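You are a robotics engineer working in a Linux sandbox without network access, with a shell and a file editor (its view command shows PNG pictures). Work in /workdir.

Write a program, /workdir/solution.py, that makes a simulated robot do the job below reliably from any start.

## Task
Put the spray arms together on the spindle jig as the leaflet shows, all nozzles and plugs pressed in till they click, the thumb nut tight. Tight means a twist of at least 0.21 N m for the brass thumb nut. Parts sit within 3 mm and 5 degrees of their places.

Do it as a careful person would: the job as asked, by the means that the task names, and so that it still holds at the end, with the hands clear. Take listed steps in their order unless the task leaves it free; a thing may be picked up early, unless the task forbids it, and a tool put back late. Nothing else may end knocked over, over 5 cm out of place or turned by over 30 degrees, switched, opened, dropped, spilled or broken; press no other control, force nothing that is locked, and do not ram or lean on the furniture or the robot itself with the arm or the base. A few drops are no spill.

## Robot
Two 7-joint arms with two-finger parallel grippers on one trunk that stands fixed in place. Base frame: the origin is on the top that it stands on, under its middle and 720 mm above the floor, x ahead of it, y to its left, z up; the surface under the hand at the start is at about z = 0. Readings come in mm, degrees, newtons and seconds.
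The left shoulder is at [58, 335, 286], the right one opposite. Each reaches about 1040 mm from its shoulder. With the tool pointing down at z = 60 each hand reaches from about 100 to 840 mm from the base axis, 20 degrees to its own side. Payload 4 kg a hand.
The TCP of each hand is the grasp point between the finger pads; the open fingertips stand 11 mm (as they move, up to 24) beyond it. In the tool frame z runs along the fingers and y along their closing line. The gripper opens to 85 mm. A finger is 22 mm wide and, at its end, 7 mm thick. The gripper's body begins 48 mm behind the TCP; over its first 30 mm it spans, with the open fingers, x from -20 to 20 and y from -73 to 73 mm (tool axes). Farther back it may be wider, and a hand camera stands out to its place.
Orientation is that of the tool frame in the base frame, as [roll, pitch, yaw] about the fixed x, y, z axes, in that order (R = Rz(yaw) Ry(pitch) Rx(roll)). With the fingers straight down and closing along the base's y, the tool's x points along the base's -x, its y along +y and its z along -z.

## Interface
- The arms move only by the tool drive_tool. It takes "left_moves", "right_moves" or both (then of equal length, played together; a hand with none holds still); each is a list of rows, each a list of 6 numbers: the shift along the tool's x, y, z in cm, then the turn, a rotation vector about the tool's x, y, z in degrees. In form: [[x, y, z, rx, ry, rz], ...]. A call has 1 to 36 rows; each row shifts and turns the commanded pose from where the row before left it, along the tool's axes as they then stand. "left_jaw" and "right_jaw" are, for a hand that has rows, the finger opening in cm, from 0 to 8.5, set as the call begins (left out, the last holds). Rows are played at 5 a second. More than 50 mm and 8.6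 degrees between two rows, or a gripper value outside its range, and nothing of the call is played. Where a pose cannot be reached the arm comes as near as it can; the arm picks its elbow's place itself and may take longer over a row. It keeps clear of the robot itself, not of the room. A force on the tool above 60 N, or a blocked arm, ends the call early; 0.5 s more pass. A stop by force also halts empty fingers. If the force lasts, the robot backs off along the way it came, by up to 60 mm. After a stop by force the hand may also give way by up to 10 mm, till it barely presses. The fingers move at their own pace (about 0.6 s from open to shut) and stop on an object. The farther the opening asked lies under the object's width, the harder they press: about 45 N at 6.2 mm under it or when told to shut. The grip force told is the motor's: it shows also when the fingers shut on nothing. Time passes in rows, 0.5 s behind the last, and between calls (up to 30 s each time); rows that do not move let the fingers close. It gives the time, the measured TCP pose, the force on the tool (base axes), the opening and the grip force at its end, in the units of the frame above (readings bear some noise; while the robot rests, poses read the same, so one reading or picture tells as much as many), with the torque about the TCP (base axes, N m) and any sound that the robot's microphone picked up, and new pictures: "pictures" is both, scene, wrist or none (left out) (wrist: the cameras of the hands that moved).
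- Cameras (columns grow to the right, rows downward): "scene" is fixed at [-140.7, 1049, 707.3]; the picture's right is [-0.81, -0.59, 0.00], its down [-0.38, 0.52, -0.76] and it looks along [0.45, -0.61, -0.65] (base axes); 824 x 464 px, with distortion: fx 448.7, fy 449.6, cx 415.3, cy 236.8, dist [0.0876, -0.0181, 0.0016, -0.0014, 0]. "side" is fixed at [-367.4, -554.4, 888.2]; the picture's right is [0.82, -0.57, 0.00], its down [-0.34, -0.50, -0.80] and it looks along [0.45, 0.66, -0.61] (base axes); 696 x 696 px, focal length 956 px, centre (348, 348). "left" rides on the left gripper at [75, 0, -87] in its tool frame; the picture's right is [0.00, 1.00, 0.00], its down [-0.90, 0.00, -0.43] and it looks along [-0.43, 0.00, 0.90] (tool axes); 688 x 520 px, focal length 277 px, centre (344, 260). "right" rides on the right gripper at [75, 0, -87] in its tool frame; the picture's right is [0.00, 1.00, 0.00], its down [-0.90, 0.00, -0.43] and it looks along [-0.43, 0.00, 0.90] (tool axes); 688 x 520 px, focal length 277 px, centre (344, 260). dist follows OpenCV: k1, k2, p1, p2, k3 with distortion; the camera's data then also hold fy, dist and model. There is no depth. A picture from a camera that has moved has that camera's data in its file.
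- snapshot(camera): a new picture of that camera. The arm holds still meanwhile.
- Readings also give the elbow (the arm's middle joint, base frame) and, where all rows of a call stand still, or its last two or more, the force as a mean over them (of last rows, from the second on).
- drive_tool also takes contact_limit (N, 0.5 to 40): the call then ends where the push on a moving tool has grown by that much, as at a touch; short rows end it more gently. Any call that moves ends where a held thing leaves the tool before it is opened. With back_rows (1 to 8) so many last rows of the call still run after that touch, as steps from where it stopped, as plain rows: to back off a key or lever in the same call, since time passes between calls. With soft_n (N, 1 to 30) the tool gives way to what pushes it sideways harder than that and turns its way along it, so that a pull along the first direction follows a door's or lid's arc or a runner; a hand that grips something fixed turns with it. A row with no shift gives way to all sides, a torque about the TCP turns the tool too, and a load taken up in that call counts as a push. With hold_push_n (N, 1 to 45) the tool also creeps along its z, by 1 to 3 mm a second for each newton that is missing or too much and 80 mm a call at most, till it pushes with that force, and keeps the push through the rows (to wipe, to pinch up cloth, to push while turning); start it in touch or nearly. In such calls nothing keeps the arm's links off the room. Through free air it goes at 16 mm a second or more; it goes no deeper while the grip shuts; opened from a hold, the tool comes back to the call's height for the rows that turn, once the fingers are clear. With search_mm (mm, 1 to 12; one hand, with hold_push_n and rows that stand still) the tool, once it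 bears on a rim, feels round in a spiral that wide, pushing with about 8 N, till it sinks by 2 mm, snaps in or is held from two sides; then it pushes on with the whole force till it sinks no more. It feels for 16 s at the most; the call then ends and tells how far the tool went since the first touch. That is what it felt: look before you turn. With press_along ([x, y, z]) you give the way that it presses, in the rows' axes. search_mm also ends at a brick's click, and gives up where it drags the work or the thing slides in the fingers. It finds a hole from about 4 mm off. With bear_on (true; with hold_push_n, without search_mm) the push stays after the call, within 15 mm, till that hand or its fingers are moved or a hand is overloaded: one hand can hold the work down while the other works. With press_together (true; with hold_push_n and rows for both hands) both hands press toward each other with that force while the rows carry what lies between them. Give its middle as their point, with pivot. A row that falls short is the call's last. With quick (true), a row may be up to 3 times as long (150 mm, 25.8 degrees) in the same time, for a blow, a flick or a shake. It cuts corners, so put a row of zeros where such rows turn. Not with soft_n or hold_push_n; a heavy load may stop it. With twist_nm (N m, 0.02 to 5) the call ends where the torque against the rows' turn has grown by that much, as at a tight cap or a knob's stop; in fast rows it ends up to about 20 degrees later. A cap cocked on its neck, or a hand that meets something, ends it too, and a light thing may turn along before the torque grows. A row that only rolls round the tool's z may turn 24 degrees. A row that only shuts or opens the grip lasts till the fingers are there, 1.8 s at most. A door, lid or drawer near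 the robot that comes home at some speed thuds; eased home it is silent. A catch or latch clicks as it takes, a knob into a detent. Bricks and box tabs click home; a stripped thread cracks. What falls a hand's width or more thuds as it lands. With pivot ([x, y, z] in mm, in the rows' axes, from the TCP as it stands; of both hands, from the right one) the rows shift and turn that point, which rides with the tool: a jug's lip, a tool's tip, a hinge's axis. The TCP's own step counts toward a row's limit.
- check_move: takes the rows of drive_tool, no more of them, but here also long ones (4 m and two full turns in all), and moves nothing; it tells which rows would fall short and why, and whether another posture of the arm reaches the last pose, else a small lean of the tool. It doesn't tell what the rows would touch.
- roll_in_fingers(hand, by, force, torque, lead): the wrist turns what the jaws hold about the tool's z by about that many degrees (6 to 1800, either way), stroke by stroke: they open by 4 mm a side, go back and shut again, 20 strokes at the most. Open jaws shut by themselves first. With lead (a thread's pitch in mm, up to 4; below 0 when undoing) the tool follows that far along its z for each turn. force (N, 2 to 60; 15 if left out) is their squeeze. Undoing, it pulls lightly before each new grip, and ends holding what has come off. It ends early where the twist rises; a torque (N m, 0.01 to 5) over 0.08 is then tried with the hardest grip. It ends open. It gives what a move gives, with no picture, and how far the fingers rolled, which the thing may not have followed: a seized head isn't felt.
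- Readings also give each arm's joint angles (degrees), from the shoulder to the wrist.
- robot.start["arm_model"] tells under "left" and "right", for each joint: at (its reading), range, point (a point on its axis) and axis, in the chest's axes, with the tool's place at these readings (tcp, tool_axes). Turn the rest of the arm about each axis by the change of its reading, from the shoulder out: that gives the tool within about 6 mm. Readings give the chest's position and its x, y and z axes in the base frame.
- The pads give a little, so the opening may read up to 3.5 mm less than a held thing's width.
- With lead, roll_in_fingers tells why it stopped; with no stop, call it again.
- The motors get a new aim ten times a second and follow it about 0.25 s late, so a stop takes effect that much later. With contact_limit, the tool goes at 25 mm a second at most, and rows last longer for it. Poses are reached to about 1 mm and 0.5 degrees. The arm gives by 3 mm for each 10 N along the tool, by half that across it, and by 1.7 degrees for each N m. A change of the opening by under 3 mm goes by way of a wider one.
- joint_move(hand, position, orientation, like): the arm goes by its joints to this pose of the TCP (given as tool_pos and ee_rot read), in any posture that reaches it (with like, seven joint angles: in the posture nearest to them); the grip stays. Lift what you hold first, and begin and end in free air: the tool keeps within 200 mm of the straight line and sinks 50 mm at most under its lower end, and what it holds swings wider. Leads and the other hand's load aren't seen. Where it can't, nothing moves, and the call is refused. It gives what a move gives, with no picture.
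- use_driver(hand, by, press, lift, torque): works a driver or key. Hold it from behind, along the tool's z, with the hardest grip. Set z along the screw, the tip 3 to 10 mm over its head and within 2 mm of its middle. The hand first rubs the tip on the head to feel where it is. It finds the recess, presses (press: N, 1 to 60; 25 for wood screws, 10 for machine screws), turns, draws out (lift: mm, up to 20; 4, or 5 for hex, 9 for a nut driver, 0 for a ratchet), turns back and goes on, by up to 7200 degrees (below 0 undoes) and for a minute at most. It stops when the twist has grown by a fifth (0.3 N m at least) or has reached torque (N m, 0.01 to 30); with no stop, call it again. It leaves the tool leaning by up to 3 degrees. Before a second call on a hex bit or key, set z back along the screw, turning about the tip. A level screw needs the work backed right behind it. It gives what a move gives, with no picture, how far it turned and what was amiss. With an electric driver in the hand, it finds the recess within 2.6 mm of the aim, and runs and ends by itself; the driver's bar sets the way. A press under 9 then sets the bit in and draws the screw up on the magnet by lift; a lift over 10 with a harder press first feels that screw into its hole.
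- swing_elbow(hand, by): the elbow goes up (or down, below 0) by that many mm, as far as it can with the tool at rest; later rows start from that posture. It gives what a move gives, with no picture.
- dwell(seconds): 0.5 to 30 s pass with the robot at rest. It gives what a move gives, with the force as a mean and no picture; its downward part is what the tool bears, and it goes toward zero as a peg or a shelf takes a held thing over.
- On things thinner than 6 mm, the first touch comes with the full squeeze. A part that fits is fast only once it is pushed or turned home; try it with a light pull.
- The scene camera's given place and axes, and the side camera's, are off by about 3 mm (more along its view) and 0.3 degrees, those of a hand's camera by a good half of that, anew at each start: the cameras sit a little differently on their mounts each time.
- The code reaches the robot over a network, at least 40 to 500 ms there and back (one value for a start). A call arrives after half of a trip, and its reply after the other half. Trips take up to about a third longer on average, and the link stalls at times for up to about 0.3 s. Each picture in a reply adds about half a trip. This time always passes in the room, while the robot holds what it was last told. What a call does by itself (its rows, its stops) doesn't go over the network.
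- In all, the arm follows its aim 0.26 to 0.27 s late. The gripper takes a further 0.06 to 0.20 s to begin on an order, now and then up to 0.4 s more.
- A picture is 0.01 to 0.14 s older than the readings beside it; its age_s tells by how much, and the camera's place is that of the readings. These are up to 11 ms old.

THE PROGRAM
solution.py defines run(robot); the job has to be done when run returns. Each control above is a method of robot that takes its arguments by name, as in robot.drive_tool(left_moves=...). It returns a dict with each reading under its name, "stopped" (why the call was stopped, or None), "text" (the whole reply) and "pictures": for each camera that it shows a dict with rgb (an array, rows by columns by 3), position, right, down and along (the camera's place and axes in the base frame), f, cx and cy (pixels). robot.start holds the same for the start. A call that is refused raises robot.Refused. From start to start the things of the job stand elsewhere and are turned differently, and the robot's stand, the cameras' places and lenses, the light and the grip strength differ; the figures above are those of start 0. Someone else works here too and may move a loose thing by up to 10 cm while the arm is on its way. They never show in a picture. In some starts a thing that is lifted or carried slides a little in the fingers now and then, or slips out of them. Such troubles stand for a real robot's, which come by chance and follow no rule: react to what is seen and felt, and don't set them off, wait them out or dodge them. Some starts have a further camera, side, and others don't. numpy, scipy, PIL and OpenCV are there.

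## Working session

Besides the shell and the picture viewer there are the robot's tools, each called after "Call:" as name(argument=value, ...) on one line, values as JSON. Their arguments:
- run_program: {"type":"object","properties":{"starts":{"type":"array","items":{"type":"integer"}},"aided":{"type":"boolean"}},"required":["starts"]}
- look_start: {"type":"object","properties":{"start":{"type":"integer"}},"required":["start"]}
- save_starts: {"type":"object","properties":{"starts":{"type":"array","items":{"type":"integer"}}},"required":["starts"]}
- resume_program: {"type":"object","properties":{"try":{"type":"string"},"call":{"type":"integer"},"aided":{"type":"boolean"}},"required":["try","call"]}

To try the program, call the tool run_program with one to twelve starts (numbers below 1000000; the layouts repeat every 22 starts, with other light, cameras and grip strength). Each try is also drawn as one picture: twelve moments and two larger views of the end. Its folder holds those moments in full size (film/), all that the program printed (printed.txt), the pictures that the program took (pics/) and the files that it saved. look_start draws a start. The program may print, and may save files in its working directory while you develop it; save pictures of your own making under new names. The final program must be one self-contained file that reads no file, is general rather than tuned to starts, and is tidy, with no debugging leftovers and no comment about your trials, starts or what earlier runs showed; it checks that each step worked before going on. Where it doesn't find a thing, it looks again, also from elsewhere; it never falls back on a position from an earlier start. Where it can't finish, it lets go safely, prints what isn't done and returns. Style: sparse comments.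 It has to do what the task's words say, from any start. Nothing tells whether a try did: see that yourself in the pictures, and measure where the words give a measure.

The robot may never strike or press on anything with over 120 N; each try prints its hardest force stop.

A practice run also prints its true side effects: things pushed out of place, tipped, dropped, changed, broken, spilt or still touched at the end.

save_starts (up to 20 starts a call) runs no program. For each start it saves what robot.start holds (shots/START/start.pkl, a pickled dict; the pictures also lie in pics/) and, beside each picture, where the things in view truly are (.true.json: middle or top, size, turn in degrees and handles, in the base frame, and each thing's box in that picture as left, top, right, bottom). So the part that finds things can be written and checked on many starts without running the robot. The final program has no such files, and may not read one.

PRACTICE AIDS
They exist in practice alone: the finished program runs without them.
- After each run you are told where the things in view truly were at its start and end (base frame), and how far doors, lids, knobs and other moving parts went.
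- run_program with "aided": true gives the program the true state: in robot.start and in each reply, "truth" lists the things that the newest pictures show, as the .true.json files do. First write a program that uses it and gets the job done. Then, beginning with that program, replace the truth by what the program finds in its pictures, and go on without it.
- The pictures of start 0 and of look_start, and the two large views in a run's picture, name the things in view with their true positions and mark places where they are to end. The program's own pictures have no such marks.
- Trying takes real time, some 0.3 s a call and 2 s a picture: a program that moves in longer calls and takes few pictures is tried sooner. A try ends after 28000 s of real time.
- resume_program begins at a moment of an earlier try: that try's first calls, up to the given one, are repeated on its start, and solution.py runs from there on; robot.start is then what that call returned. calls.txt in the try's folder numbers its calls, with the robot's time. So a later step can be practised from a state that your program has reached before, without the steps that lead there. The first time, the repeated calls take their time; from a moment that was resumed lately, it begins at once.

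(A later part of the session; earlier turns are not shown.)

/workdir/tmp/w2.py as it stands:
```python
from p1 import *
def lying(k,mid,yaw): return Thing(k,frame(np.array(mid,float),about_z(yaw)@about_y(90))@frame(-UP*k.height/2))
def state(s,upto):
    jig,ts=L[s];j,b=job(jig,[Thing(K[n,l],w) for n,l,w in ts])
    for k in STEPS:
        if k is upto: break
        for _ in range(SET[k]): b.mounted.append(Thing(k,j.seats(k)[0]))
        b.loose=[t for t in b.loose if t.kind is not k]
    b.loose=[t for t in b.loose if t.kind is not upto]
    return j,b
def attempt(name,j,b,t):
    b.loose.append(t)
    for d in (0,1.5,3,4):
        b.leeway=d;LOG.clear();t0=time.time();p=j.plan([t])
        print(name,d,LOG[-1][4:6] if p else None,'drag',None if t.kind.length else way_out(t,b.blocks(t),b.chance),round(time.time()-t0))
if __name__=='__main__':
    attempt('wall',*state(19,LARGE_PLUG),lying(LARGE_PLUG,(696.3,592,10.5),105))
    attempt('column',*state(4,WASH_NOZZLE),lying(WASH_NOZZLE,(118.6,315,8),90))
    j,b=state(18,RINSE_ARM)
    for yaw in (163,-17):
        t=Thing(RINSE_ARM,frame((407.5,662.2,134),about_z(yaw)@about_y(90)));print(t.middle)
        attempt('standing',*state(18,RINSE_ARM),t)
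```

```bash
cd /workdir && cat src/f_bench.py src/z_debug.py; cat tmp/ed.py; cat tmp/x_drop3.py
```

```text
# ---------------------------------------------------------------- keeping track of the table

CAMERA = np.array([75.0, 0, -87])
TABLE_CORNERS = np.array([(-410, -520, 0), (355, 495, 0)], float)
SURVEY_SPOTS = [(250, 330), (110, 400), (-90, 390), (-270, 360), (-260, 150), (-250, -140), (-190, -340), (40, -320),
                (230, -320)]


class Bench:
    """What is known of the table, and the looking that keeps it so."""

    def __init__(self, hand):
        self.hand, self.station, self.jig = hand, None, None
        self.loose, self.mounted, self.parked, self.hints, self.cleared = [], [], [], [], []
        self.chance, self.leeway = np.random.default_rng(0), 0

    def blocks(self, without=None):
        """The obstacles. They are drawn generously, and the leeway takes some of that back for a cornered part."""
        if self.jig is None:
            fixed = [block((0, 0, 0), (2000, 2000, 200)), block((1100, 0, 0), (500, 2000, 2000)),
                     block((0, 1320, 0), (2000, 500, 2000))]
        else:
            fixed = room_blocks(self.station) + jig_blocks(self.jig)
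        things = [b for thing in self.loose + self.mounted if thing is not without for b in thing_blocks(thing)]
        return [shrunk(b, self.leeway * (block_top(b) > 1)) for b in ROBOT_FIXTURES + self.parked + fixed + things]

    def look(self):
        """A picture without what the tall things hide, and without the mounted pegs, which look like loose ones."""
        view = self.hand.look()
        pegs = [(outline(peg.kind, peg.where) + view.camera[:3, 3]) / 2 for peg in self.mounted if peg.kind in HOLES]
        arms = [placed(arm.where, box((x - 20, x + 20), (-arm.kind.width / 2, arm.kind.width / 2), (0, arm.kind.height)))
                for arm in self.mounted if arm.kind.length for x in np.linspace(-1, 1, 8) * (arm.kind.length / 2 - 20)]
        view.hide(screens(self.station, self.jig) + arms + pegs)
        return view

    def look_at(self, spot, distance, radius=130, unlike=()):
        """A picture of the spot's surroundings, from the side where least is in the way."""
        hand, blocks = self.hand, self.blocks()
        poses = box(range(-180, 180, 15), (-25, -12, 0, 12, 25, 37), (0,)) @ np.eye(3, 6, 3)
        axes = all_tool_axes(poses)
        cameras = spot - distance * axes @ [-0.1, 0, 1]
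        poses[:, :3] = cameras - axes @ CAMERA
        area = np.r_[[spot], circle(radius / 2, 0, spot, 6), circle(radius, 0, spot, 10)] + 15 * UP
        sights = area[:, None] + np.linspace(0.03, 0.8, 12)[:, None] * (cameras[:, None, None] - area[:, None])
        seen = (distances(sights, blocks).min(2) > 0).mean(1)
        joints = postures(hand.side, poses)[0]
        room = np.min([joint_room(joints), joints[:, 1] - LEAST_LEAN, clearance("left", poses, hand.balls(), blocks) - 20], 0)
        effort = np.abs(joints - postures(hand.side, hand.pose[None])[0]).max(1)
        rating = 100 * seen + np.minimum(room, 8) - 0.1 * effort - 0.2 * np.abs(poses[:, 4] + 5)
        rating += self.chance.uniform(0, 4, len(poses))
        for view in unlike:
            rating += 0.15 * np.minimum(norm((cameras - view.camera[:3, 3])[:, :2]), 150)
        rating[room < 0] = -np.inf
        for _ in range(3):
            if rating.max() > -np.inf:
                best = poses[rating.argmax()]
                rating[np.abs(wrap(poses[:, 3] - best[3])) < 40] -= 1000
                with suppress(Trouble):
                    hand.travel(best, blocks, gap=85)
                    break
        return self.look()

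    def find_jig(self):
        """Find the jig, then measure it and the camera's mount from several sides."""
        views = []
        for x, y in ((420, 290), (420, 480), (420, 100), (250, 650)):
            self.hand.travel(np.array([x, y, 300, -90, -10.0, 0]), self.blocks(), gap=85)
            views.append(self.hand.look())
            found = proposals(views, JIG, (100, -100), (550, 700), 1, range(-90, 90, 6), least=0.42)
            if found:
                break
        else:
            raise Trouble("the jig was not found")
        self.station = self.jig = fit(views, JIG, found[0], reaches=(6, 4, 3, 2))
        bearing = heading(self.jig[:3, 3] - SHOULDER["left"])
        for twist, tilt in ((-95, 0), (180, 25), (95, 0)):
            above = self.jig[:3, 3] + about_z(bearing) @ [20, 0, 175]
            self.hand.travel(np.r_[above, bearing + twist, tilt, 0], self.blocks())
            views.append(self.hand.look())
        self.station = self.jig = fit(views, JIG, self.jig, reaches=(4, 3, 2, 2, 1.5, 1.5), calibrate=True)
        log('jig', self.jig[:2, 3], heading(self.jig[:, 0]), self.hand.mount, np.array([agreement(v, JIG, self.jig) for v in views]))  #DBG
        if likeness(views, JIG, self.jig) < 0.5:
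            raise Trouble("the jig could not be measured")
        for view in views:
            view.hide(screens(self.station, self.jig))
        return views[-3:]

    def follow_jig(self):
        """Measure the jig anew, in case it has been pushed with all that is on it; gives the views."""
        views, centre = [], self.jig[:3, 3]
        for distance in (300, 260, 260):
            views.append(self.look_at(centre + 40 * UP, distance, unlike=views))
        yaws = heading(self.jig[:, 0]) + np.arange(-32, 33, 4)
        fits = [fit(views, JIG, where, reaches=(6, 4, 3, 2, 1.5))
                for where in [self.jig] + proposals(views, JIG, centre[:2] - 110, centre[:2] + 110, 1, yaws)]
        jig = max([self.jig] + fits, key=lambda where: likeness(views, JIG, where) + 0.05 * (where is self.jig))
        log('jig again', (fits[0] - self.jig)[:2, 3], (jig - self.jig)[:2, 3], np.array([likeness(views, JIG, w) for w in [self.jig] + fits]))  #DBG
        for thing in self.mounted:
            thing.where = jig @ np.linalg.inv(self.jig) @ thing.where
        self.jig = jig
        return views

    def count(self, kind):
        return sum(thing.kind is kind for thing in self.loose + self.mounted + [self.hand.load] if thing)

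    def missing(self):
        return [kind for kind, count in SET.items() if self.count(kind) < count]

    def is_free(self, thing):
        return distances(thing_balls(thing)[:, :3], self.blocks()).min() > 2

    def floor(self, point):
        """The height of what would bear a small part at this point."""
        tops = [thing.middle[2] + thing.kind.height / 2 for thing in self.loose + self.mounted
                if thing.kind.length and thing.middle[2] - thing.kind.height / 2 < point[2]
                and distances(at_height(point, thing.middle[2]), thing_blocks(thing)) < 0]
        return max(tops, default=PLATE_TOP * (norm(placed(np.linalg.inv(self.jig), point)[:2] / PLATE) < 1))

    def stances(self, view, kind, where):
        """The ways in which a small part could stand or lie on the same line of sight; upright comes first."""
        head = UP * (kind.stem + kind.height) / 2
        eye, spot = view.camera[:3, 3], placed(where, head)
        ways = [(np.eye(3), head[2])] + [(about_y(180), kind.height - head[2])] * bool(kind.stem)
        ways += [(about_z(yaw) @ about_y(90), kind.width / 2) for yaw in range(0, 360, 30)]
        for axes, height in ways:
            yield frame(spot + (eye - spot) * (self.floor(spot) + height - spot[2]) / (eye - spot)[2] - axes @ head, axes)

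    def measure(self, views, kind, where, reach=3):
        near = showing(views, kind, where)
        where = fit(near, kind, where, reaches=(reach, 3, 2, 1.5))
        return likeness(near, kind, where), Thing(kind, where)

    def reconsider(self, views, score, thing):
        """Try the other stances on an arm, and on a small part that does not match well as it is."""
        near, options = showing(views, thing.kind, thing.where), [(score, thing)]
        if thing.kind in ARMS and thing.stance:
            return right_face(near, thing)
        if near and score < 0.75 and not thing.kind.length:
            steepest = min(near, key=lambda view: (sight := thing.middle - view.camera[:3, 3])[2] / norm(sight))
            others = [self.measure(near, thing.kind, where, 4) for where in self.stances(steepest, thing.kind, thing.where)]
            others += [self.measure(near, thing.kind, other.turned([180, 0, 0]), 4)
                       for _, other in sorted(others, key=first)[-3:] if thing.kind.stem]
            options += [(value - 0.04 * (other.stance < 1), other) for value, other in others]
        return max(options, key=first)

    def candidates(self, views, kind, low, high):
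        if kind.length:
            return proposals(views, kind, low, high, 4, range(0, 180, 3))
        places = [next(self.stances(near[0], kind, where)) for where in proposals(views, kind, low, high, 80)
                  if (near := showing(views, kind, where))]
        holes = [placed(tray.where, line.mean(0)) for tray in self.loose if tray.kind in TRAYS for line in tray.kind.lines[1:]]
        places += [frame(hole - kind.stem * UP) for hole in holes if kind in HOLES]
        places += [frame(spot) for arm in self.mounted if arm.kind.length
                   for spot in placed(arm.where, box(np.arange(-0.5, 0.5, 0.02) * arm.kind.length, (-5, 5), (arm.kind.height,)))]
        return [where for where in places if np.all((low < where[:2, 3]) & (where[:2, 3] < high))]

    def fallen(self, views, kind, low, high):
        """Scores and places for a small part in any stance, found by its colour."""
        spots = [spot for spot in colour_patches(views, kind, low, high) if distances(spot + 3 * UP, self.blocks()) > 1]
        return [self.reconsider(views, 0, Thing(kind, frame(spot - UP * (kind.stem + kind.height) / 2)))
                for spot in spots[:SET[kind] + 3]]

    def tumbled(self, views, kind, low, high):
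        """Scores and places for an arm that may have come to rest on other things."""
        places = [fit(views, kind, where, np.full(6, 10)) for where in tumbled_proposals(views, kind, low, high, self.chance)]
        options = [right_face(near, Thing(kind, where)) for where in places if len(near := showing(views, kind, where)) > 1]
        return [(score - 0.1, thing) for score, thing in options]

    def recognise(self, views, low, high):
        """Add the missing things that the views show between these corners, the long ones first."""
        self.hints = []
        for long in (True, False):
            found = []
            for kind in [kind for kind in self.missing() if bool(kind.length) == long]:
                options = [self.measure(views, kind, where) for where in self.candidates(views, kind, low, high)
                           if self.is_free(Thing(kind, where)) and has_colour(showing(views, kind, where), kind, where)]
                options = sorted(options, key=first, reverse=True)[:SET[kind] + 4]
                options = [self.reconsider(views, *option) for option in options if option[0] > 0.2]
                if sum(score > 0.7 for score, _ in options) < SET[kind] - self.count(kind):
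                    if kind in ARMS and max(high - low) < 500:
                        options += self.tumbled(views, kind, low, high)
                    elif kind.colour != "white" and not long:
                        options += self.fallen(views, kind, low, high)
                found += options
            for score, thing in sorted(found, key=first, reverse=True):
                if thing.kind in self.missing() and self.is_free(thing):
                    sure = score > (0.3 if thing.kind in TRAYS else 0.45)
                    (self.loose if sure else self.hints).append(thing)
                    if score > 0.3: log('found' if sure else '   spare', thing.kind.name, thing.where[:3, 3].round(1), round(score, 2), thing.stance)  #DBG

    def survey(self, views=()):
        views = list(views) + [self.look_at(placed(self.station, np.array([x, y, 0.0])), 370) for x, y in SURVEY_SPOTS]
        self.loose = []
        self.recognise(views, *placed(self.station, TABLE_CORNERS)[:, :2])

    def search_near(self, spot, views=()):
        """Look round a spot from several sides for what is missing, and for what has been knocked from its place there."""
        spot, far = at_height(spot, 0), 100 * any(kind in ARMS for kind in self.missing())
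        views = list(views) + [self.look_at(spot, 320 + far)]
        for distance in (280, 340, 390):
            views.append(self.look_at(spot, distance + far, 130 + far, views))
            for thing in [thing for thing in self.loose if norm(thing.middle - spot) < 200]:
                if len(showing(views, thing.kind, thing.where)) > 1 and self.measure(views, thing.kind, thing.where)[0] < 0.3:
                    log('   forget', thing.kind.name, thing.middle)  #DBG
                    self.loose.remove(thing)
            self.recognise(views, spot[:2] - 210, spot[:2] + 210)
            if set(self.missing()) <= set(TRAYS):
                break

    def hunt(self, kind):
        """Look over the whole table again, then closer at what resembles the kind, and round the jig."""
        self.survey()
        for spot in [thing.middle for thing in self.hints if thing.kind is kind][:2] + [self.jig[:3, 3]]:
            if all(thing.kind is not kind for thing in self.loose):
                self.search_near(spot)

    def confirm(self, target):
        """Measure a part from close by, and see that it and its neighbours are where they were.

        One that a search then finds unmoved is cleared: it only shows badly from here.
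        """
        views, gone = [self.look()], []
        for thing in self.loose:
            near = norm(thing.middle - target.middle) < 90 and showing(views, thing.kind, thing.where)
            if thing not in self.cleared and (thing is target if thing.kind.length else near):
                where = fit(views, thing.kind, thing.where, reaches=(5, 3, 2, 1.5))
                score, seen = likeness(views, thing.kind, where), Thing(thing.kind, where)
                rivals = [(score + 0.1, seen), self.reconsider(views, score, seen)]
                rivals += [self.measure(views, kind, where) for kind in (SLEEVE, LARGE_PLUG) if thing.kind.colour == "black"]
                log('   confirm' if thing is target else '   beside', thing.kind.name, (where - thing.where)[:2, 3], np.array([score] + [r[0] for r in rivals[1:]]))  #DBG
                score, seen = max(rivals, key=first)
                if score < 0.4 or seen.kind is not thing.kind or seen.where[:, 2] @ where[:, 2] < 0.95:
                    gone.append(thing)
                elif thing is target:
                    thing.where = seen.where
        self.loose = [thing for thing in self.loose if thing not in gone]
        if gone:
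            self.search_near(gone[0].middle, views)
            self.cleared += [thing for thing in self.loose for lost in gone
                             if thing.stance == lost.stance and norm(thing.middle - lost.middle) < 2.5]
            raise Trouble(f"the {gone[0].kind.name} was not where it had been seen")

    def is_seated(self, views, thing):
        where = fit(views, thing.kind, thing.where, [0.5, 0.5, 5, 1e-3, 1e-3, 1], reaches=(5, 3, 2, 1.5))
        top = replace(thing.kind, solids=[], lines=top_lines(thing.kind))
        log('   inspect', thing.kind.name, (where - thing.where)[:3, 3], round(likeness(views, thing.kind, where), 2), [round(agreement(view, top, where), 2) for view in views])  #DBG
        return (likeness(views, thing.kind, where) > 0.35 and -5 < (where - thing.where)[2, 3] < 2.5
                and max(agreement(view, top, where) for view in views) > 0.33)

    def realign(self, views, arm):
        """Measure how an arm lies within the play of its cradles."""
        square = self.jig @ frame(UP * arm.where[2, 3], about_z(90 * (arm.kind is WASH_ARM)))
        arm.where = fit(views, arm.kind, square, [0.1, 0.1, 1e-3, 1e-3, 1e-3, 0.4], reaches=(3, 2, 1.5))

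    def open_places(self, thing, stance, near):
        """Places on the table with room round them for a part in that stance, well apart and the best first.

        An arm is set on its edge at a lean, from which it falls on its underside.
        """
        kind, blocks = thing.kind, [b for b in self.blocks(thing) if block_top(b) > 1]
        spots = placed(self.station, box(np.arange(-300, 280, 20), np.arange(-360, 420, 20), (0,)))
        yaws, xs = (range(0, 180, 15), np.linspace(-0.47, 0.47, 11) * kind.length) if kind.length and stance else ([0], [0])
        rooms = distances(spots[:, None, None] + [box(xs, (0,), (12,)) @ about_z(yaw).T for yaw in yaws], blocks).min(2)
        rating = np.minimum(rooms.max(1), 55) + 0.4 * np.minimum(from_column(spots), 330) - 0.05 * norm(spots - near)
        chosen, places = [], []
        for k in np.argsort(-rating):
            if rooms[k].max() > 28 and len(chosen) < 16 and all(norm(spots[k] - spot) > 60 for spot in chosen):
                chosen.append(spots[k])
                sides = heading(spots[k] - SHOULDER["left"]) + np.array(both_ways((120, 90, 60, 160)))
                roomy = [yaws[i] for i in np.argsort(-rooms[k])[:4] if rooms[k, i] > 22]
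                places += [frame(spots[k], about_z(yaw)) for yaw in (roomy if stance else sides)]
        lie = frame(0 * UP, turn([50, 0, 0]) if stance == ON_EDGE else about_y(90 - 90 * stance)) @ frame(-UP * kind.height / 2)
        lowest = placed(lie, np.vstack(kind.solids or [kind.lines[0], kind.underside[0]]))[:, 2].min()
        return [place @ frame(-UP * lowest) @ lie for place in places]


import os, pickle, time
np.set_printoptions(precision=2, suppress=True, linewidth=250)
LOGF = open('log.txt', 'w') if __name__ != 'offline' else None
def log(*a):
    print(*a, file=LOGF, flush=True)
def log_reply(hand, name, options, reply):
    extra = {k: v for k, v in reply.items() if not k.startswith(('left', 'right', 'chest')) and k not in ('t', 'text', 'stopped', 'pictures', 'truth', 'stops so far', 'arm_model') and not k.startswith('stopped in')}
    opts = {k: (len(v) if k.endswith('moves') else v) for k, v in options.items() if k not in ('hand', 'press_along')}
    hand.count = getattr(hand, 'count', 0) + 1
    log(f"  {reply['t']:.1f} {name[:5]}", ' '.join(f'{k[-5:]}={v}' for k, v in opts.items()), '->', hand.pose.round(1), 'F', hand.force, 'gap', hand.gap, 'J3', round(hand.joints[2]), f'J6 {hand.joints[5]:.0f}' * int(hand.joints[5] < 22), (reply['stopped'] or '').replace('the force on the tool changed by as much as was asked', 'touch').split('; the commanded')[0], extra or '')

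def sub(f,a,b,n=1):
    f='/workdir/src/'+{'a':'a_base','b':'b_parts','c':'c_vision','d':'d_plan','e':'e_hand','f':'f_bench','g':'g_job','z':'z_debug'}[f]+'.py'
    s=open(f).read(); assert s.count(a)>=1,(f,a); assert n==0 or s.count(a)==n,(f,a,s.count(a)); open(f,'w').write(s.replace(a,b))

DROP_KINDS = {kind: 0 if kind in STEPS[:2] else 1.0 if kind in ARMS else 0.25 if kind in HOLES else 0.6 for kind in STEPS}
plain_follow, plain_carry, plain_look = Hand.follow, Job.carry, Hand.look
def follow(self, poses, **options):
    share = getattr(self, 'drop_at', None)
    if share is None or not self.load:
        return plain_follow(self, poses, **options)
    self.drop_at = None
    k = max(1, int(share * len(poses)))
    if share < 1: k = max(1, k - 2)
    plain_follow(self, poses[:k], **options)
    width = self.load.width
    log('FORCED DROP', self.load.kind.name, round(share, 2), self.pose)
    self.watch = self.load.kind.name
    plain_follow(self, poses[k:k + 3] if k < len(poses) else poses[-1:], gap=width + 4)
    self.set_gap(width - 12)
    self.watch = None
def carry(self, places):
    rng = self.__dict__.setdefault('rng', np.random.default_rng(int(abs(self.hand.point).sum() * 10)))
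    kind = self.hand.load.kind
    if rng.random() < DROP_KINDS.get(kind, 0):
        DROP_KINDS[kind] *= 0.5 if kind in HOLES else 0.0
        self.hand.drop_at = rng.choice([rng.uniform(0, 1), rng.uniform(0, 1), rng.uniform(0.7, 1), 1])
    return plain_carry(self, places)
def look(self):
    view = plain_look(self)
    if getattr(self, 'watch', None):
        seen = [(t['centre'], t.get('tilt')) for t in self.truth or [] if t['name'] == self.watch and (t.get('tilt') or 0) > 3 or t['name'] == self.watch and norm(np.array(t['centre'])[:2] - self.point[:2]) < 200 and self.watch not in ('wash nozzle',)]
        if seen and seen != getattr(self, 'seen', None): log('   TRUTH', self.watch, seen)
        self.seen = seen
    return view
Hand.follow, Job.carry, Hand.look = follow, carry, look
```

```bash
cd /workdir && cat src/c_vision.py
```

```text
# ---------------------------------------------------------------- seeing

ON_TABLE = np.array([6, 6, 1e-3, 1e-3, 1e-3, 15])
MOUNT_PLAY = np.array([2, 2, 2, 0.3, 0.3, 0.3])
GRID = 1.5
HUES = {"red": (0, 11), "orange": (21, 9), "brass": (47, 16), "yellow": (48, 15), "green": (140, 30), "blue": (223, 25)}


def sample(image, uv, method=cv2.INTER_LINEAR):
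    uv = uv.astype(np.float32)
    return cv2.remap(image, uv[..., 0], uv[..., 1], method, borderMode=cv2.BORDER_REPLICATE)


class View:
    """A picture of the hand's camera; mount is the shared correction of that camera's place."""

    def __init__(self, picture, gap, mount):
        self.image = cv2.GaussianBlur(np.sqrt(255 * np.float32(picture["rgb"])), (0, 0), 0.6)
        sparse = self.image[::8, ::8].reshape(-1, 3) + 1
        self.image /= np.median(sparse / sparse.mean(1, keepdims=True), 0)
        axes = Rotation.from_matrix(np.array([picture[key] for key in ("right", "down", "along")]).T).as_matrix()
        self.given, self.mount = frame(picture["position"], axes), mount
        self.focal, self.centre = picture["f"], np.array([picture["cx"], picture["cy"]]) - 0.5
        rows, columns = np.indices(self.image.shape[:2])
        aside, tips = np.abs(columns - self.centre[0]), 279 + 15 * (gap / 85) ** 3
        free = (rows < tips + np.maximum(aside - 2.3 * gap / 2 - 70, 0) * 0.25) | ((aside < 2.2 * gap / 2) & (rows < 428))
        self.sight = np.pad(np.float32(3000 * free[3:, 3:-3]), ((3, 0), (3, 3)))

    @property
    def camera(self):
        return self.given @ frame(self.mount[:3], turn(self.mount[3:]))

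    def local(self, points):
        camera = self.camera
        return (points - camera[:3, 3]) @ camera[:3, :3]

    def pixels(self, points):
        local = self.local(points)
        return local[..., :2] / np.maximum(local[..., 2:], 1) * self.focal + self.centre

    def shows(self, points):
        depth = self.local(points)[..., 2]
        whole = np.clip(np.rint(self.pixels(points)), 0, np.array(self.sight.shape[::-1]) - 1).astype(int)
        return (depth > 20) & (depth < self.sight[whole[..., 1], whole[..., 0]])

    def hide(self, bodies):
        """Leave out what lies behind these convex bodies, each given by its corners."""
        drawn = np.full_like(self.sight, 3000)
        for points in sorted(bodies, key=lambda points: -self.local(points.mean(0))[2]):
            ahead = points[self.local(points)[:, 2] > 15]
            if len(ahead) > 2:
                cv2.fillConvexPoly(drawn, cv2.convexHull(np.int32(self.pixels(ahead))), self.local(ahead.mean(0))[2])
        self.sight = np.minimum(self.sight, drawn)


def contours(view, kind, where, spacing=2.5):
    """Visible points of the kind's edges, with their normals in the picture."""
    points, normals = np.zeros((0, 3)), np.zeros((0, 2))
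    _, side, eye = placed(np.linalg.inv(where), view.camera[:3, 3])
    lines = kind.lines if eye > kind.height else list(kind.underside) if eye < 0 else []
    if Thing(kind, where).stance == ON_EDGE:
        lines = lines + [flank(kind) * [1, np.sign(side), 1]]
    for number, corners in enumerate(kind.solids[::1 if eye > kind.stem else -1] + lines):
        corners = placed(where, corners)
        uv = view.pixels(corners)
        solid = number < len(kind.solids)
        if solid:
            order = cv2.convexHull(np.float32(uv), returnPoints=False).ravel()
            corners, uv = corners[order], uv[order]
        sides = np.roll(uv, -1, 0) - uv
        lengths = np.maximum(norm(sides), 1e-6)
        outward = sides[:, ::-1] * [1, -1] / lengths[:, None]
        if solid:
            seen = ((view.pixels(points)[:, None] - uv) * outward).sum(2).max(1) > 0.7
            points, normals = points[seen], normals[seen]
        ends = np.cumsum(lengths)
        count = int(np.clip(ends[-1] / spacing, 8, 250))
        marks = (np.arange(count) + 0.5) * ends[-1] / count
        k = np.searchsorted(ends, marks)
        share = (1 - (ends[k] - marks) / lengths[k])[:, None]
        points = np.r_[points, corners[k] * (1 - share) + np.roll(corners, -1, 0)[k] * share]
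        normals = np.r_[normals, outward[k]]
    seen = view.shows(points)
    return points[seen], normals[seen]


def nearest_edges(view, points, normals, reach):
    """Offset (pixels, along the normal) of the picture's sharp edge near each point, and its weight."""
    steps = np.arange(-reach - 3, reach + 3.01, 0.25)
    profile = sample(view.image, view.pixels(points)[:, None] + steps[:, None] * normals[:, None], cv2.INTER_CUBIC)
    slope = norm(profile[:, 4:] - profile[:, :-4]) / 1.73
    slope, steps = (slope - ndimage.grey_opening(slope, (1, 19)))[:, 8:-8], steps[10:-10]
    peak = (slope[:, 1:-1] >= slope[:, 2:]) & (slope[:, 1:-1] > slope[:, :-2])
    rating = peak * np.sqrt(slope[:, 1:-1]) * np.exp(-0.5 * (steps[1:-1] / reach) ** 2)
    rows, k = np.arange(len(points)), rating.argmax(1) + 1
    before, top, after = slope[rows, k - 1], slope[rows, k], slope[rows, k + 1]
    offset = steps[k] + 0.125 * np.clip((before - after) / np.minimum(before - 2 * top + after, -1e-3), -1, 1)
    return offset, np.clip(top / 4 - 0.4, 0, 1) * peak[rows, k - 1]


def fit(views, kind, where, play=ON_TABLE, axes=np.eye(3), reaches=(4, 3, 2, 1.5), calibrate=False):
    """Lay the kind's edges on those of the pictures. It may shift and turn by about play, in these axes."""
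    prior = 1 / np.r_[play, MOUNT_PLAY if calibrate else np.full(6, 1e-4)] ** 2
    total = np.zeros(12)
    for reach in reaches:
        middle = placed(where, UP * kind.height / 2)
        slopes, offsets, weights = [np.zeros((0, 12))], [[]], [[]]
        for view in views:
            points, normals = contours(view, kind, where)
            if len(points):
                offset, weight = nearest_edges(view, points, normals, reach)
                local = view.local(points)
                pull = np.c_[normals, -(normals * local[:, :2]).sum(1) / local[:, 2]] * view.focal / local[:, 2:]
                world = pull @ view.camera[:3, :3].T
                slopes.append(np.c_[world @ axes, np.radians(np.cross(points - middle, world)) @ axes,
                                    -pull, -np.radians(np.cross(local, pull))])
                offsets.append(offset)
                weights.append(weight)
        slopes, offsets, weights = (np.concatenate(column) for column in (slopes, offsets, weights))
        step = np.zeros(12)
        for scale in reach * np.array([1, 0.6, 0.4, 0.3, 0.25]):
            weighted = slopes.T * weights / (1 + ((offsets - slopes @ step) / scale) ** 2)
            step = np.linalg.solve(weighted @ slopes + np.diag(prior), weighted @ offsets - prior * total)
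        total += step
        where = frame(middle + axes @ step[:3], turn(axes @ step[3:6])) @ frame(-middle) @ where
        if calibrate:
            views[0].mount += step[6:]
    return where


def agreement(view, kind, where):
    """The share of the kind's edges that the picture bears out."""
    points, normals = contours(view, kind, where)
    if not len(points):
        return 0
    offset, weight = nearest_edges(view, points, normals, 1.5)
    bloom = np.clip(np.median(offset), -0.5, 0.2)
    return np.mean(weight * np.exp(-0.5 * ((offset - bloom) / 0.7) ** 2))


def outline(kind, where):
    return placed(where, kind.solids[-1] if kind.solids else kind.lines[0])


def showing(views, kind, where):
    """The nearest views that show the thing."""
    views = [view for view in views if view.shows(outline(kind, where)).mean() > 0.65]
    return sorted(views, key=lambda view: norm(view.camera[:3, 3] - where[:3, 3]))[:4]


def is_coloured(kind, on, beside):
    """Whether these pixels have the kind's colour, given those around them."""
    on, beside = (np.moveaxis(np.float32(pixels), -1, 0) ** 2 / 255 + 1 for pixels in (on, beside))
    saturation = np.ptp(on, 0) / on.max(0)
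    if kind.colour in HUES:
        (hue, spread), (red, green, blue) = HUES[kind.colour], on
        glare = (kind is NUT) & (on.min(0) > 200) & (on.mean(0) > 1.1 * beside.mean(0))
        return glare | (saturation > 0.25) & (abs(wrap(heading((2 * red - green - blue, 1.73 * (green - blue))) - hue)) < spread)
    dark = on.mean(0) < np.maximum(0.68 * beside.mean(0), 40)
    return (kind.colour == "any") | (saturation < 0.25) & (dark == (kind.colour == "black"))


def colour_fits(view, kind, where):
    uv = view.pixels(outline(kind, where))
    rings = (np.concatenate([uv.mean(0) + share * (uv - uv.mean(0)) for share in shares])
             for shares in ((0.55, 0.7, 0.85), (1.3, 1.5)))
    return is_coloured(kind, *(np.median(sample(view.image, spots[None])[0], 0) for spots in rings))


def has_colour(views, kind, where):
    return bool(views) and np.mean([colour_fits(view, kind, where) for view in views]) >= 0.5


def likeness(views, kind, where):
    if not has_colour(views, kind, where):
        return 0
    return np.mean([agreement(view, kind, where) for view in views])


def level_grid(low, high, z):
    return np.stack(np.meshgrid(*(np.arange(a, b, GRID) for a, b in zip(low, high)), [z], indexing="ij"), -1)[:, :, 0]


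def peaks(scores, least):
    """The cells of the local maxima, the highest first."""
    cells = np.argwhere((scores == ndimage.maximum_filter(scores, 9)) & (scores > least))
    return cells[np.argsort(-scores[tuple(cells.T)])]


def colour_patches(views, kind, low, high):
    """The points just above the table where the views agree on a patch of the kind's colour and size."""
    points, votes, weights = level_grid(low, high, 12), 0, 0.5
    for view in views:
        flat, seen = sample(view.image, view.pixels(points)), view.shows(points)
        votes += seen * is_coloured(kind, flat, cv2.medianBlur(np.uint8(flat.clip(0, 255)), 41))
        weights += seen
    patch, around = (ndimage.gaussian_filter(votes / weights, share * kind.width / GRID) for share in (0.25, 0.8))
    return points[tuple(peaks(patch - around, 0.15).T)]


def edge_field(views, points):
    """Seen from above on this grid: the edges' directions (doubled, as a complex number), averaged over the views."""
    field, weights = 0j, 1e-9
    for view in views:
        flat = sample(view.image, view.pixels(points))
        slope = (cv2.Sobel(flat, cv2.CV_32F, 0, 1) + 1j * cv2.Sobel(flat, cv2.CV_32F, 1, 0)) / 8
        weight = view.shows(points) * (300 / norm(points - view.camera[:3, 3])) ** 3
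        field = field + weight * (slope ** 2).sum(2) / ((np.abs(slope) ** 2).sum(2) + 3 * 3 ** 2)
        weights = weights + weight
    return field / (weights + 0.05)


def top_lines(kind):
    if kind.length:
        return kind.lines or kind.solids[:1]
    head = kind.solids[-1]
    rim = circle(kind.width / 2, head[norm(head[:, :2]) > kind.width / 2 - 1.5, 2].max())
    return [rim] + ([] if kind in HOLES else kind.lines)


def strokes(lines, spacing):
    """The middles and the spans of short pieces of these closed lines."""
    points, sides = [], []
    for line in lines:
        for a, b in zip(line, np.roll(line, -1, 0)):
            pieces = int(norm(b - a) / spacing) + 1
            points += list(a + (np.arange(pieces)[:, None] + 0.5) / pieces * (b - a))
            sides += [(b - a) / pieces] * pieces
    return np.array(points), np.array(sides)


def proposals(views, kind, low, high, count, yaws=(0,), least=0.15):
    """The places between the corners low and high where the kind's top face shows best."""
    lines = top_lines(kind)
    radius = int(norm(lines[0][:, :2]).max() / GRID) + 2
    spots = level_grid(np.subtract(low, radius * GRID), np.add(high, radius * GRID), lines[0][0, 2])
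    field = edge_field(views, spots)
    field = np.float32(np.dstack([field.real, field.imag]))
    (points, sides), scores = strokes(lines, GRID), []
    for yaw in yaws:
        along = (sides @ about_z(yaw).T) @ [1, 1j, 0]
        cells = np.rint(points @ about_z(yaw).T / GRID)[:, :2].astype(int) + radius
        stamp = np.zeros((2 * radius + 1,) * 2, complex)
        np.add.at(stamp, tuple(cells.T), -along ** 2 / np.abs(along) / np.abs(along).sum())
        scores.append(cv2.matchTemplate(field, np.float32(np.dstack([stamp.real, stamp.imag])), cv2.TM_CCORR))
    which = np.argmax(scores, 0)
    return [frame(at_height(spots[i + radius, j + radius], 0), about_z(yaws[which[i, j]]))
            for i, j in peaks(np.max(scores, 0), least)[:count]]


def edge_distances(view):
    """For twelve directions: how far each pixel is from a sharp edge that runs that way."""
    dx, dy = (cv2.Sobel(view.image, cv2.CV_32F, k, 1 - k) for k in (1, 0))
    edges = cv2.Canny(np.int16(dx), np.int16(dy), 14, 24, L2gradient=True) > 0
    runs = np.angle(-((dx + 1j * dy) ** 2).sum(2), deg=True) / 2
    return np.array([cv2.distanceTransform(np.uint8(~edges | (np.abs(wrap(runs - 15 * k, 180)) > 16)), cv2.DIST_L2, 3)
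                     for k in range(12)])


def tumbled_proposals(views, kind, low, high, chance):
    """Where an arm may lie at any height and lean: poses drawn by lot, the best of them refined in rounds."""
    fields, half = [edge_distances(view) for view in views], UP * kind.height / 2
    points, sides = strokes([kind.lines[0], kind.lines[1][::8]], 20)
    points, sides = np.r_[points - half, (points - half) * [1, 1, -1]], np.r_[sides, sides]
    ends, on_rim = np.stack([points, points + sides / 4]), norm(points[:, :2]) > 10

    def rate(poses, tolerance):
        axes = Rotation.from_euler("ZYX", poses[:, 3:], degrees=True).as_matrix()
        spots, total = poses[:, None, None, :3] + ends @ axes[:, None].transpose(0, 1, 3, 2), 0
        for view, field in zip(views, fields):
            facing = ((view.camera[:3, 3] - poses[:, None, :3]) @ axes - points) * points > 0
            seen, uv = facing[..., 2] | facing[..., 1] & on_rim, view.pixels(spots)
            k = np.rint(heading((uv[:, 1] - uv[:, 0]).T).T / 15).astype(int) % 12
            column, row = np.clip(np.rint(uv[:, 0]).astype(int), 0, np.array(field.shape[:0:-1]) - 1).transpose(2, 0, 1)
            along, across = (np.maximum(1 - field[j, row, column] / tolerance, 0) for j in (k, k - 6))
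            total += (np.where(view.shows(spots[:, 0]), along - 0.5 * across, 0.15) * seen).sum(1) / seen.sum(1).clip(1)
        return total

    least, most = np.array([[*low, half[2] - 2, -10, -30, -100], [*high, 100, 190, 30, 100]])
    poses = chance.triangular(least, [*(low + high) / 2, kind.height, 90, 0, 0], most, (60000, 6))
    poses[:, 3] = chance.uniform(0, 180, len(poses))
    for tolerance, kept in ((16, 1500), (11, 600), (8, 250), (6, 100), (4, 50), (3, 30), (2.5, 20), (2, 12)):
        poses = poses[np.argsort(-np.concatenate([rate(part, tolerance) for part in np.array_split(poses, 40)]))]
        cells = np.floor(poses[:, :5] / (tolerance * np.array([3, 3, 4, 1, 2])))
        best = poses[np.sort(np.unique(cells, axis=0, return_index=True)[1])[:kept]]
        steps = chance.normal(size=(8000 // kept, kept, 6)) * tolerance * [0.7, 0.7, 1, 0.3, 0.6, 5]
        poses = np.vstack([best, *(best + steps * chance.uniform(0, 1.5, (len(steps), kept, 1)))]).clip(least, most)
    return [frame(pose[:3], Rotation.from_euler("ZYX", pose[3:], degrees=True).as_matrix()) @ frame(-half) for pose in best]


def right_face(views, arm):
    """Score and place of an arm, judged also by its hub and by the nozzle holes that only its top face has."""
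    def holes(where, lines):
        eyes = [placed(np.linalg.inv(where), view.camera[:3, 3]) for view in views]
        return [agreement(view, replace(arm.kind, lines=lines), where) for view, eye in zip(views, eyes)
                if eye[2] - arm.kind.height > 0.25 * norm(eye)]

    faces = arm.where, arm.turned([180, 0, 0])
    hub = max((share for face in faces for share in holes(face, arm.kind.lines[1:2])), default=1)
    where = max(faces, key=lambda face: max(holes(face, arm.kind.lines[2:]), default=0.4 * hub))
    return min(likeness(views, arm.kind, where), hub), Thing(arm.kind, where)
```

```bash
cd /workdir && ls; ls runs 2>/dev/null | tail -30; cat tmp/vt.py; cat tmp/w4.py | head -40
```

```text
__pycache__
build.sh
exp1.py
exp2.py
exp3.py
exp4.py
exp5.py
exp6.py
exp7.py
exp8.py
exp9.py
lib0.py
lib1.py
lib2.py
pics
runs
shots
solution.py
src
start0
survey0.py
tmp
032_start2
032_start20
032_start4
032_start5
032_start6
033_start88
033_start89
033_start90
033_start91
033_start92
033_start93
033_start94
033_start95
033_start96
033_start97
033_start98
033_start99
034_start91
035_start1
035_start10
035_start12
035_start13
035_start16
035_start17
035_start19
035_start21
035_start3
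035_start7
035_start8
035_start9
import sys,glob,json,time,pickle
exec(''.join(open(f'/workdir/src/{n}.py').read() for n in ('a_base','b_parts','c_vision','d_plan','e_hand','f_bench','g_job')))
LOG=[]
def log(*a): LOG.append(a)
class NoHand: load=None; side='left'
from u import loadpic,grid,save,zoom
np.set_printoptions(precision=2,suppress=True,linewidth=200)
def truth(s):
    T={}
    for f in glob.glob(f'/workdir/shots/{s%22}/pics/*.true.json'):
        for t in json.load(open(f))['things']: T[(t['name'],)+tuple(t['centre'])]=t
    return list(T.values())
def draw(view,items,S=1):
    im=np.ascontiguousarray(cv2.resize(np.uint8(np.clip(view.image,0,255)),None,fx=S,fy=S,interpolation=cv2.INTER_CUBIC))
    for kind,where in items:
        p,_=contours(view,kind,where)
        for x,y in (view.pixels(p)+.5)*S-.5: cv2.circle(im,(int(x*16),int(y*16)),8,(255,0,255),-1,cv2.LINE_AA,4)
    return im
def survey(s,run='017'):
    jig,mount=pickle.load(open(f'/workdir/runs/{run}_start{s}/jig.pkl','rb'))
    vs=[]
    for f in sorted(glob.glob(f'/workdir/runs/{run}_start{s}/pics/*_left.png'))[-12:]:
        v=View(loadpic(f),85,mount)
        v.hide(screens(jig,jig))
        vs.append(v)
    return jig,vs
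STARTS=(30,32,34,35,36,37,38,39,40,41,42,43)
from mc import *
from w2 import state
for s in range(int(sys.argv[1]),22,2):
  for kind in ARMS:
    j,b=state(s,kind);src=[w for n,l,w in L[s][1] if n==kind.name][0]
    t=Thing(kind,Thing(kind,src).turned([180,0,0]));t0=time.time()
    print(s,kind.name,solve(j,b,t,False),round(time.time()-t0),end=' | ',flush=True)
```

```bash
cd /workdir && grep -n "in hand" runs/035_start*/log.txt runs/034*/log.txt runs/032*/log.txt | cut -c1-130 | sed 's/runs\///' | head -60; grep -n -B8 -A3 "hangs askew" runs/035_start1/log.txt | cut -c1-210 | head -40
```

```text
035_start1/log.txt:96:   in hand 0.22 [-1.05  0.5   2.83] -0.2 3.3 False
035_start1/log.txt:164:   in hand 0.2 [ 0.58  0.23 -2.04] -7.2 19.8 False
035_start1/log.txt:226:   in hand 0.75 [ 0.44 -0.31  0.43] -0.4 1.7 False
035_start1/log.txt:707:   in hand 0.77 [-0.14 -0.07  0.53] 0.2 0.9 False
035_start10/log.txt:93:   in hand 0.74 [-0.48  0.23  0.44] 0.1 0.7 False
035_start12/log.txt:98:   in hand 0.66 [ 0.26  0.56 -0.25] -0.3 1.0 False
035_start12/log.txt:567:   in hand 0.73 [0.21 0.17 1.  ] 0.2 1.5 False
035_start13/log.txt:96:   in hand 0.79 [-0.24  0.15  0.82] 0.1 1.0 False
035_start16/log.txt:109:   in hand 0.77 [-0.53 -0.39  0.33] -0.1 0.8 False
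035_start16/log.txt:591:   in hand 0.8 [-0.19  0.44  0.64] 0.1 1.0 False
035_start17/log.txt:95:   in hand 0.84 [0.03 0.2  0.07] -0.1 0.3 False
035_start19/log.txt:97:   in hand 0.83 [-0.03 -0.08  0.34] 0.2 0.9 False
035_start19/log.txt:610:   in hand 0.68 [-0.43 -0.69  0.91] -0.1 1.5 False
035_start21/log.txt:95:   in hand 0.73 [-0.53 -0.79  0.75] -0.2 1.4 False
035_start21/log.txt:574:   in hand 0.85 [-0.24 -0.02  0.54] -0.6 1.6 False
035_start3/log.txt:136:   in hand 0.86 [-0.61  0.16  0.03] -0.1 0.7 False
035_start7/log.txt:97:   in hand 0.8 [ 0.45 -0.04  0.67] 0.0 0.9 False
035_start7/log.txt:699:   in hand 0.86 [ 0.1  -0.06  0.74] -0.0 0.8 False
035_start8/log.txt:98:   in hand 0.67 [0.06 1.04 0.86] -0.1 1.5 False
035_start8/log.txt:530:   in hand 0.84 [ 0.06 -0.11  0.46] -0.2 0.9 False
035_start9/log.txt:110:   in hand 0.82 [0.15 0.26 0.82] -0.5 2.0 False
034_start91/log.txt:93:   in hand 0.75 [-0.6   0.93  0.67] 0.2 1.5 False
034_start91/log.txt:474:   in hand 0.92 [-0.3   0.2   0.77] 0.1 1.0 False
032_start0/log.txt:99:   in hand 0.85 [0.42 0.28 0.18] 0.1 0.7 False
032_start0/log.txt:713:   in hand 0.82 [0.63 0.7  0.35] 0.0 1.0 False
032_start10/log.txt:95:   in hand 0.81 [0.43 0.   0.56] -0.2 1.1 False
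032_start11/log.txt:92:   in hand 0.82 [0.27 0.33 0.32] 0.2 1.0 False
032_start11/log.txt:573:   in hand 0.73 [-0.22  0.63  0.37] -0.1 0.8 False
032_start14/log.txt:93:   in hand 0.8 [ 0.19 -0.09  0.51] -0.1 0.8 False
032_start15/log.txt:112:   in hand 0.83 [ 0.02 -0.27  0.6 ] -0.2 1.0 False
032_start15/log.txt:632:   in hand 0.83 [-0.03  0.47  0.67] -0.6 1.9 False
032_start18/log.txt:99:   in hand 0.73 [-0.03 -0.62  0.09] -0.3 1.0 False
032_start19/log.txt:99:   in hand 0.83 [-0.1   0.22  0.69] -0.4 1.6 False
032_start2/log.txt:92:   in hand 0.86 [-0.18  0.62  0.75] 0.3 1.5 False
032_start20/log.txt:93:   in hand 0.7 [-0.3   1.06 -0.18] 0.0 1.1 False
032_start20/log.txt:722:   in hand 0.75 [1.07 0.84 1.27] 0.1 2.0 False
032_start4/log.txt:100:   in hand 0.73 [ 0.34 -0.34 -0.21] -0.2 0.8 False
032_start5/log.txt:101:   in hand 0.77 [ 0.39 -0.95 -0.08] -0.0 1.0 False
032_start5/log.txt:594:   in hand 0.8 [-0.    0.02  0.04] -0.1 0.2 False
032_start6/log.txt:116:   in hand 0.75 [-0.56 -0.39  0.84] -0.2 1.4 False
89-  124.8 drive moves=2 limit=4 -> [339.2 493.   26.6 174.   40.2   0.2] F [ 0.  -0.4  0. ] gap 55.4 J3 5   
90-  126.0 drive moves=2 t_jaw=3.2 -> [339.1 492.9  26.7 173.9  40.2   0.4] F [ 0.  -0.3  0.8] gap 43.9 J3 5   
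91-   held [ 0.48 -0.09 -0.35]
92-  127.3 drive moves=4 -> [340.1 492.2  72.4 174.9  39.9  -0.5] F [-0.4 -0.2 -1.6] gap 43.9 J3 5   
93-put wash arm [345.12 269.92  32.  ] room 7.0 [345.11 264.39  58.72  89.87  40.    -0.  ]
94-  130.4 drive moves=12 -> [345.3 264.8 161.6  89.9  40.   -0.1] F [ 1.1 -0.3 -2.2] gap 43.9 J3 -17   
95-  look
96-   in hand 0.22 [-1.05  0.5   2.83] -0.2 3.3 False
97:TROUBLE the wash arm hangs askew in the fingers
98-put wash arm [106.03 670.46  -0.  ] room 7.0 [106.03 675.99  26.72 -90.    40.     0.  ]
99-  137.7 drive moves=16 -> [348.8 330.6 255.5  67.7  84.9  -2.8] F [ 0.8  0.3 -2.2] gap 43.9 J3 -11   
100-  141.7 drive moves=17 -> [362.6 371.5 204.6 114.5  58.3   4.1] F [ 0.4 -0.3 -1.8] gap 43.9 J3 -4   
--
157-  225.9 drive moves=4 -> [103.2 675.4  71.3 -59.9  39.8   0.2] F [ 0.5  0.8 -2.4] gap 43.9 J3 22   
158-put wash arm [345.12 269.92  32.  ] room 7.0 [345.13 275.87  59.13 -90.13  40.     0.  ]
159-  230.6 drive moves=13 -> [283.8 569.9 154.8 -37.8  50.8 -11.2] F [ 0.2  0.3 -1.5] gap 43.9 J3 19   
160-  233.8 drive moves=13 -> [361.4 379.1 244.  -13.8  63.  -23.7] F [-0.8  0.1 -2.7] gap 43.9 J3 14   
161-  237.0 drive moves=13 -> [357.2 325.1 202.7 -52.2  51.7 -11.6] F [-0.5  0.1 -1.9] gap 43.9 J3 8   
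162-  240.2 drive moves=13 -> [345.9 276.3 161.3 -89.9  40.3  -0.5] F [-0.6  0.6 -0.9] gap 43.9 J3 0   
163-  look
164-   in hand 0.2 [ 0.58  0.23 -2.04] -7.2 19.8 False
165:TROUBLE the wash arm hangs askew in the fingers
166-put wash arm [106.03 670.46  -0.  ] room 7.0 [103.05 675.62  27.13 -60.    40.     0.  ]
167-  247.4 drive moves=16 -> [ 445.6  269.3  184.7 -103.5   73.6   35. ] F [-1.2  0.1 -0.7] gap 43.9 J3 -10   
168-  251.4 drive moves=17 -> [393.1 503.7 174.5 -59.6  41.3  24.9] F [-0.1 -0.6 -2.8] gap 43.9 J3 9   
```

```bash
cd /workdir && grep -n -B22 -A12 "no room to set" runs/035_start8/log.txt | cut -c1-220 | head -60
```

```text
1076-TROUBLE there is no room to grip the thumb nut
1077-  1421.1 drive moves=3 t_jaw=8.5 -> [315.4 231.8 236.  105.   36.8   0.1] F [-0.2 -0.6  0.2] gap 85.4 J3 -11   
1078-  look
1079-  1424.0 drive moves=9 t_jaw=8.5 -> [324.3 311.6 219.4 165.4  25.1  -0.2] F [-0.3  0.6 -0.4] gap 85.4 J3 5   
1080-  look
1081-  1426.9 drive moves=9 t_jaw=8.5 -> [ 314.5  341.3  217.3 -135.    25.    -0.1] F [-0.7  0.3 -0.1] gap 85.4 J3 21   
1082-  look
1083-jig again [-0.18 -0.12] [0. 0.] [0.74 0.76 0.76]
1084-   inspect thumb nut [ 0.01 -1.12 -1.01] 0 [np.float64(0.19), np.float64(0.13), np.float64(0.16)]
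1085-plan thumb nut [297.   282.96  66.  ] room 2.9 [296.98 281.84  77.17  89.04  30.     0.  ] stance 0 relay
1086-  1436.0 drive moves=10 t_jaw=4.220000000000001 -> [307.9 310.4 169.4 156.7  27.5   0.1] F [0.2 0.1 0.4] gap 42.4 J3 4   
1087-  1438.7 drive moves=10 t_jaw=4.220000000000001 -> [296.4 280.5 122.1  89.1  30.2  -0.2] F [ 0.1 -0.2  0.4] gap 42.4 J3 -10   
1088-  look
1089-   confirm thumb nut [ 0.36 -0.47] [0.64 0.64]
1090-  1440.4 drive moves=3 -> [297.3 282.7  99.4  90.4  29.9   0.2] F [ 0.2 -0.4 -0.5] gap 42.4 J3 -8   
1091-  look
1092-   confirm thumb nut [-0.03  0.  ] [0.64 0.64]
1093-  1443.1 drive moves=4 limit=4 -> [297.8 280.7  83.7  89.3  29.8   0.1] F [ 0.2  0.5 -0.2] gap 42.4 J3 -8   
1094-  1444.3 drive moves=3 limit=4 -> [298.3 281.9  75.8  90.   30.3  -0.2] F [-0.4  0.3  0.8] gap 42.4 J3 -5   
1095-  1446.0 drive moves=2 t_jaw=1.92 -> [298.3 281.9  76.   90.   30.3  -0.3] F [0.8 0.4 0.7] gap 31.5 J3 -6   
1096-   held [-0.08  1.01 -1.3 ]
1097-  1447.4 drive moves=4 -> [295.9 281.4 121.9  89.3  29.9   0.2] F [ 1.  -0.7 -1.2] gap 31.5 J3 -8   
1098:TROUBLE there is no room to set the thumb nut
1099:TROUBLE there is no room to set the thumb nut
1100:TROUBLE there is no room to set the thumb nut
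1101:TROUBLE there is no room to set the thumb nut
1102:TROUBLE there is no room to set the thumb nut
1103:TROUBLE there is no room to set the thumb nut
1104:TROUBLE there is no room to set the thumb nut
1105:TROUBLE there is no room to set the thumb nut
```

```bash
cd /workdir && head -95 runs/035_start1/log.txt | grep -c "^  look"; head -163 runs/035_start1/log.txt | grep -c "^  look"; head -225 runs/035_start1/log.txt | grep -c "^  look"; ls runs/035_start1/pics | grep left.png | head -50 | tr '\n' ' '; grep -m1 "^jig" runs/035_start1/log.txt; sed -n '84,88p;154,156p' runs/035_start1/log.txt | cut -c1-160; cat tmp/u.py | head -30
```

```text
19
27
35
000_left.png 005_left.png 008_left.png 010_left.png 013_left.png 017_left.png 019_left.png 021_left.png 025_left.png 029_left.png 033_left.png 036_left.png 038_left.png 040_left.png 044_left.png 047_left.png 060_left.png 063_left.png 065_left.png 072_left.png 095_left.png 097_left.png 101_left.png 105_left.png 107_left.png 119_left.png 121_left.png 132_left.png 148_left.png 151_left.png 153_left.png 155_left.png 158_left.png 171_left.png 173_left.png 183_left.png 190_left.png 192_left.png 194_left.png 206_left.png 208_left.png 210_left.png 223_left.png 225_left.png 227_left.png 239_left.png 241_left.png 243_left.png 245_left.png 249_left.png jig [345.12 269.92] -0.12996625550512017 [ 0.57  0.55 -2.08 -0.04 -0.11  0.07] [0.72 0.72 0.68 0.77]
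   confirm wash arm [-0.42 -0.9 ] [0.76 0.67]
  122.2 drive moves=3 -> [338.7 492.4  48.8 174.5  40.3   0.2] F [-0.5 -1.   0.1] gap 55.4 J3 5   
  look
   confirm wash arm [0.07 0.05] [0.83 0.72]
  123.8 drive moves=4 limit=4 -> [340.  492.7  32.  174.9  39.7  -0.3] F [ 0.3 -0.1  0.2] gap 55.4 J3 5   
  223.3 drive moves=2 limit=4 -> [102.4 675.   27.1 -60.3  40.3   0.4] F [-0.2  0.2 -0.5] gap 54.7 J3 21   
  224.5 drive moves=2 t_jaw=3.2 -> [102.4 675.   27.1 -60.3  40.3   0.3] F [ 0.9 -0.1 -1.5] gap 43.9 J3 21   
   held [0.42 0.22 0.24]
import pickle,cv2,numpy as np,sys,json
def load(i): return pickle.load(open(f'/workdir/shots/{i}/start.pkl','rb'))
def loadpic(path):
    c=json.load(open(path.replace('.png','.json')))
    c={k:(np.array(v) if isinstance(v,list) else v) for k,v in c.items()}
    c['rgb']=cv2.imread(path)[:,:,::-1].copy()
    return c
def ray(c,u,v):
    if 'dist' in c:
        K=np.array([[c['f'],0,c['cx']],[0,c['fy'],c['cy']],[0,0,1]])
        x,y=cv2.undistortPoints(np.array([[[u,v]]],float),K,np.array(c['dist'])).ravel()
    else: x,y=(u-c['cx'])/c['f'],(v-c['cy'])/c['f']
    d=x*c['right']+y*c['down']+c['along']
    return c['position'],d/np.linalg.norm(d)
def onz(c,u,v,z):
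    p,d=ray(c,u,v); return p+d*(z-p[2])/d[2]
def tri(obs):
    A=np.zeros((3,3));b=np.zeros(3)
    for c,u,v in obs:
        p,d=ray(c,u,v);M=np.eye(3)-np.outer(d,d);A+=M;b+=M@p
    return np.linalg.solve(A,b)
def proj(c,P):
    P=np.asarray(P,float)-c['position']
    x,y,z=P@c['right'],P@c['down'],P@c['along']
    x=x/z;y=y/z
    if 'dist' in c:
        k1,k2,p1,p2,k3=c['dist'];r=x*x+y*y;s=1+k1*r+k2*r*r+k3*r**3
        x,y=x*s+2*p1*x*y+p2*(r+2*x*x),y*s+p1*(r+2*y*y)+2*p2*x*y
    return np.stack([c['cx']+c['f']*x,c['cy']+c.get('fy',c['f'])*y],-1)
def save(p,rgb,s=1):
```

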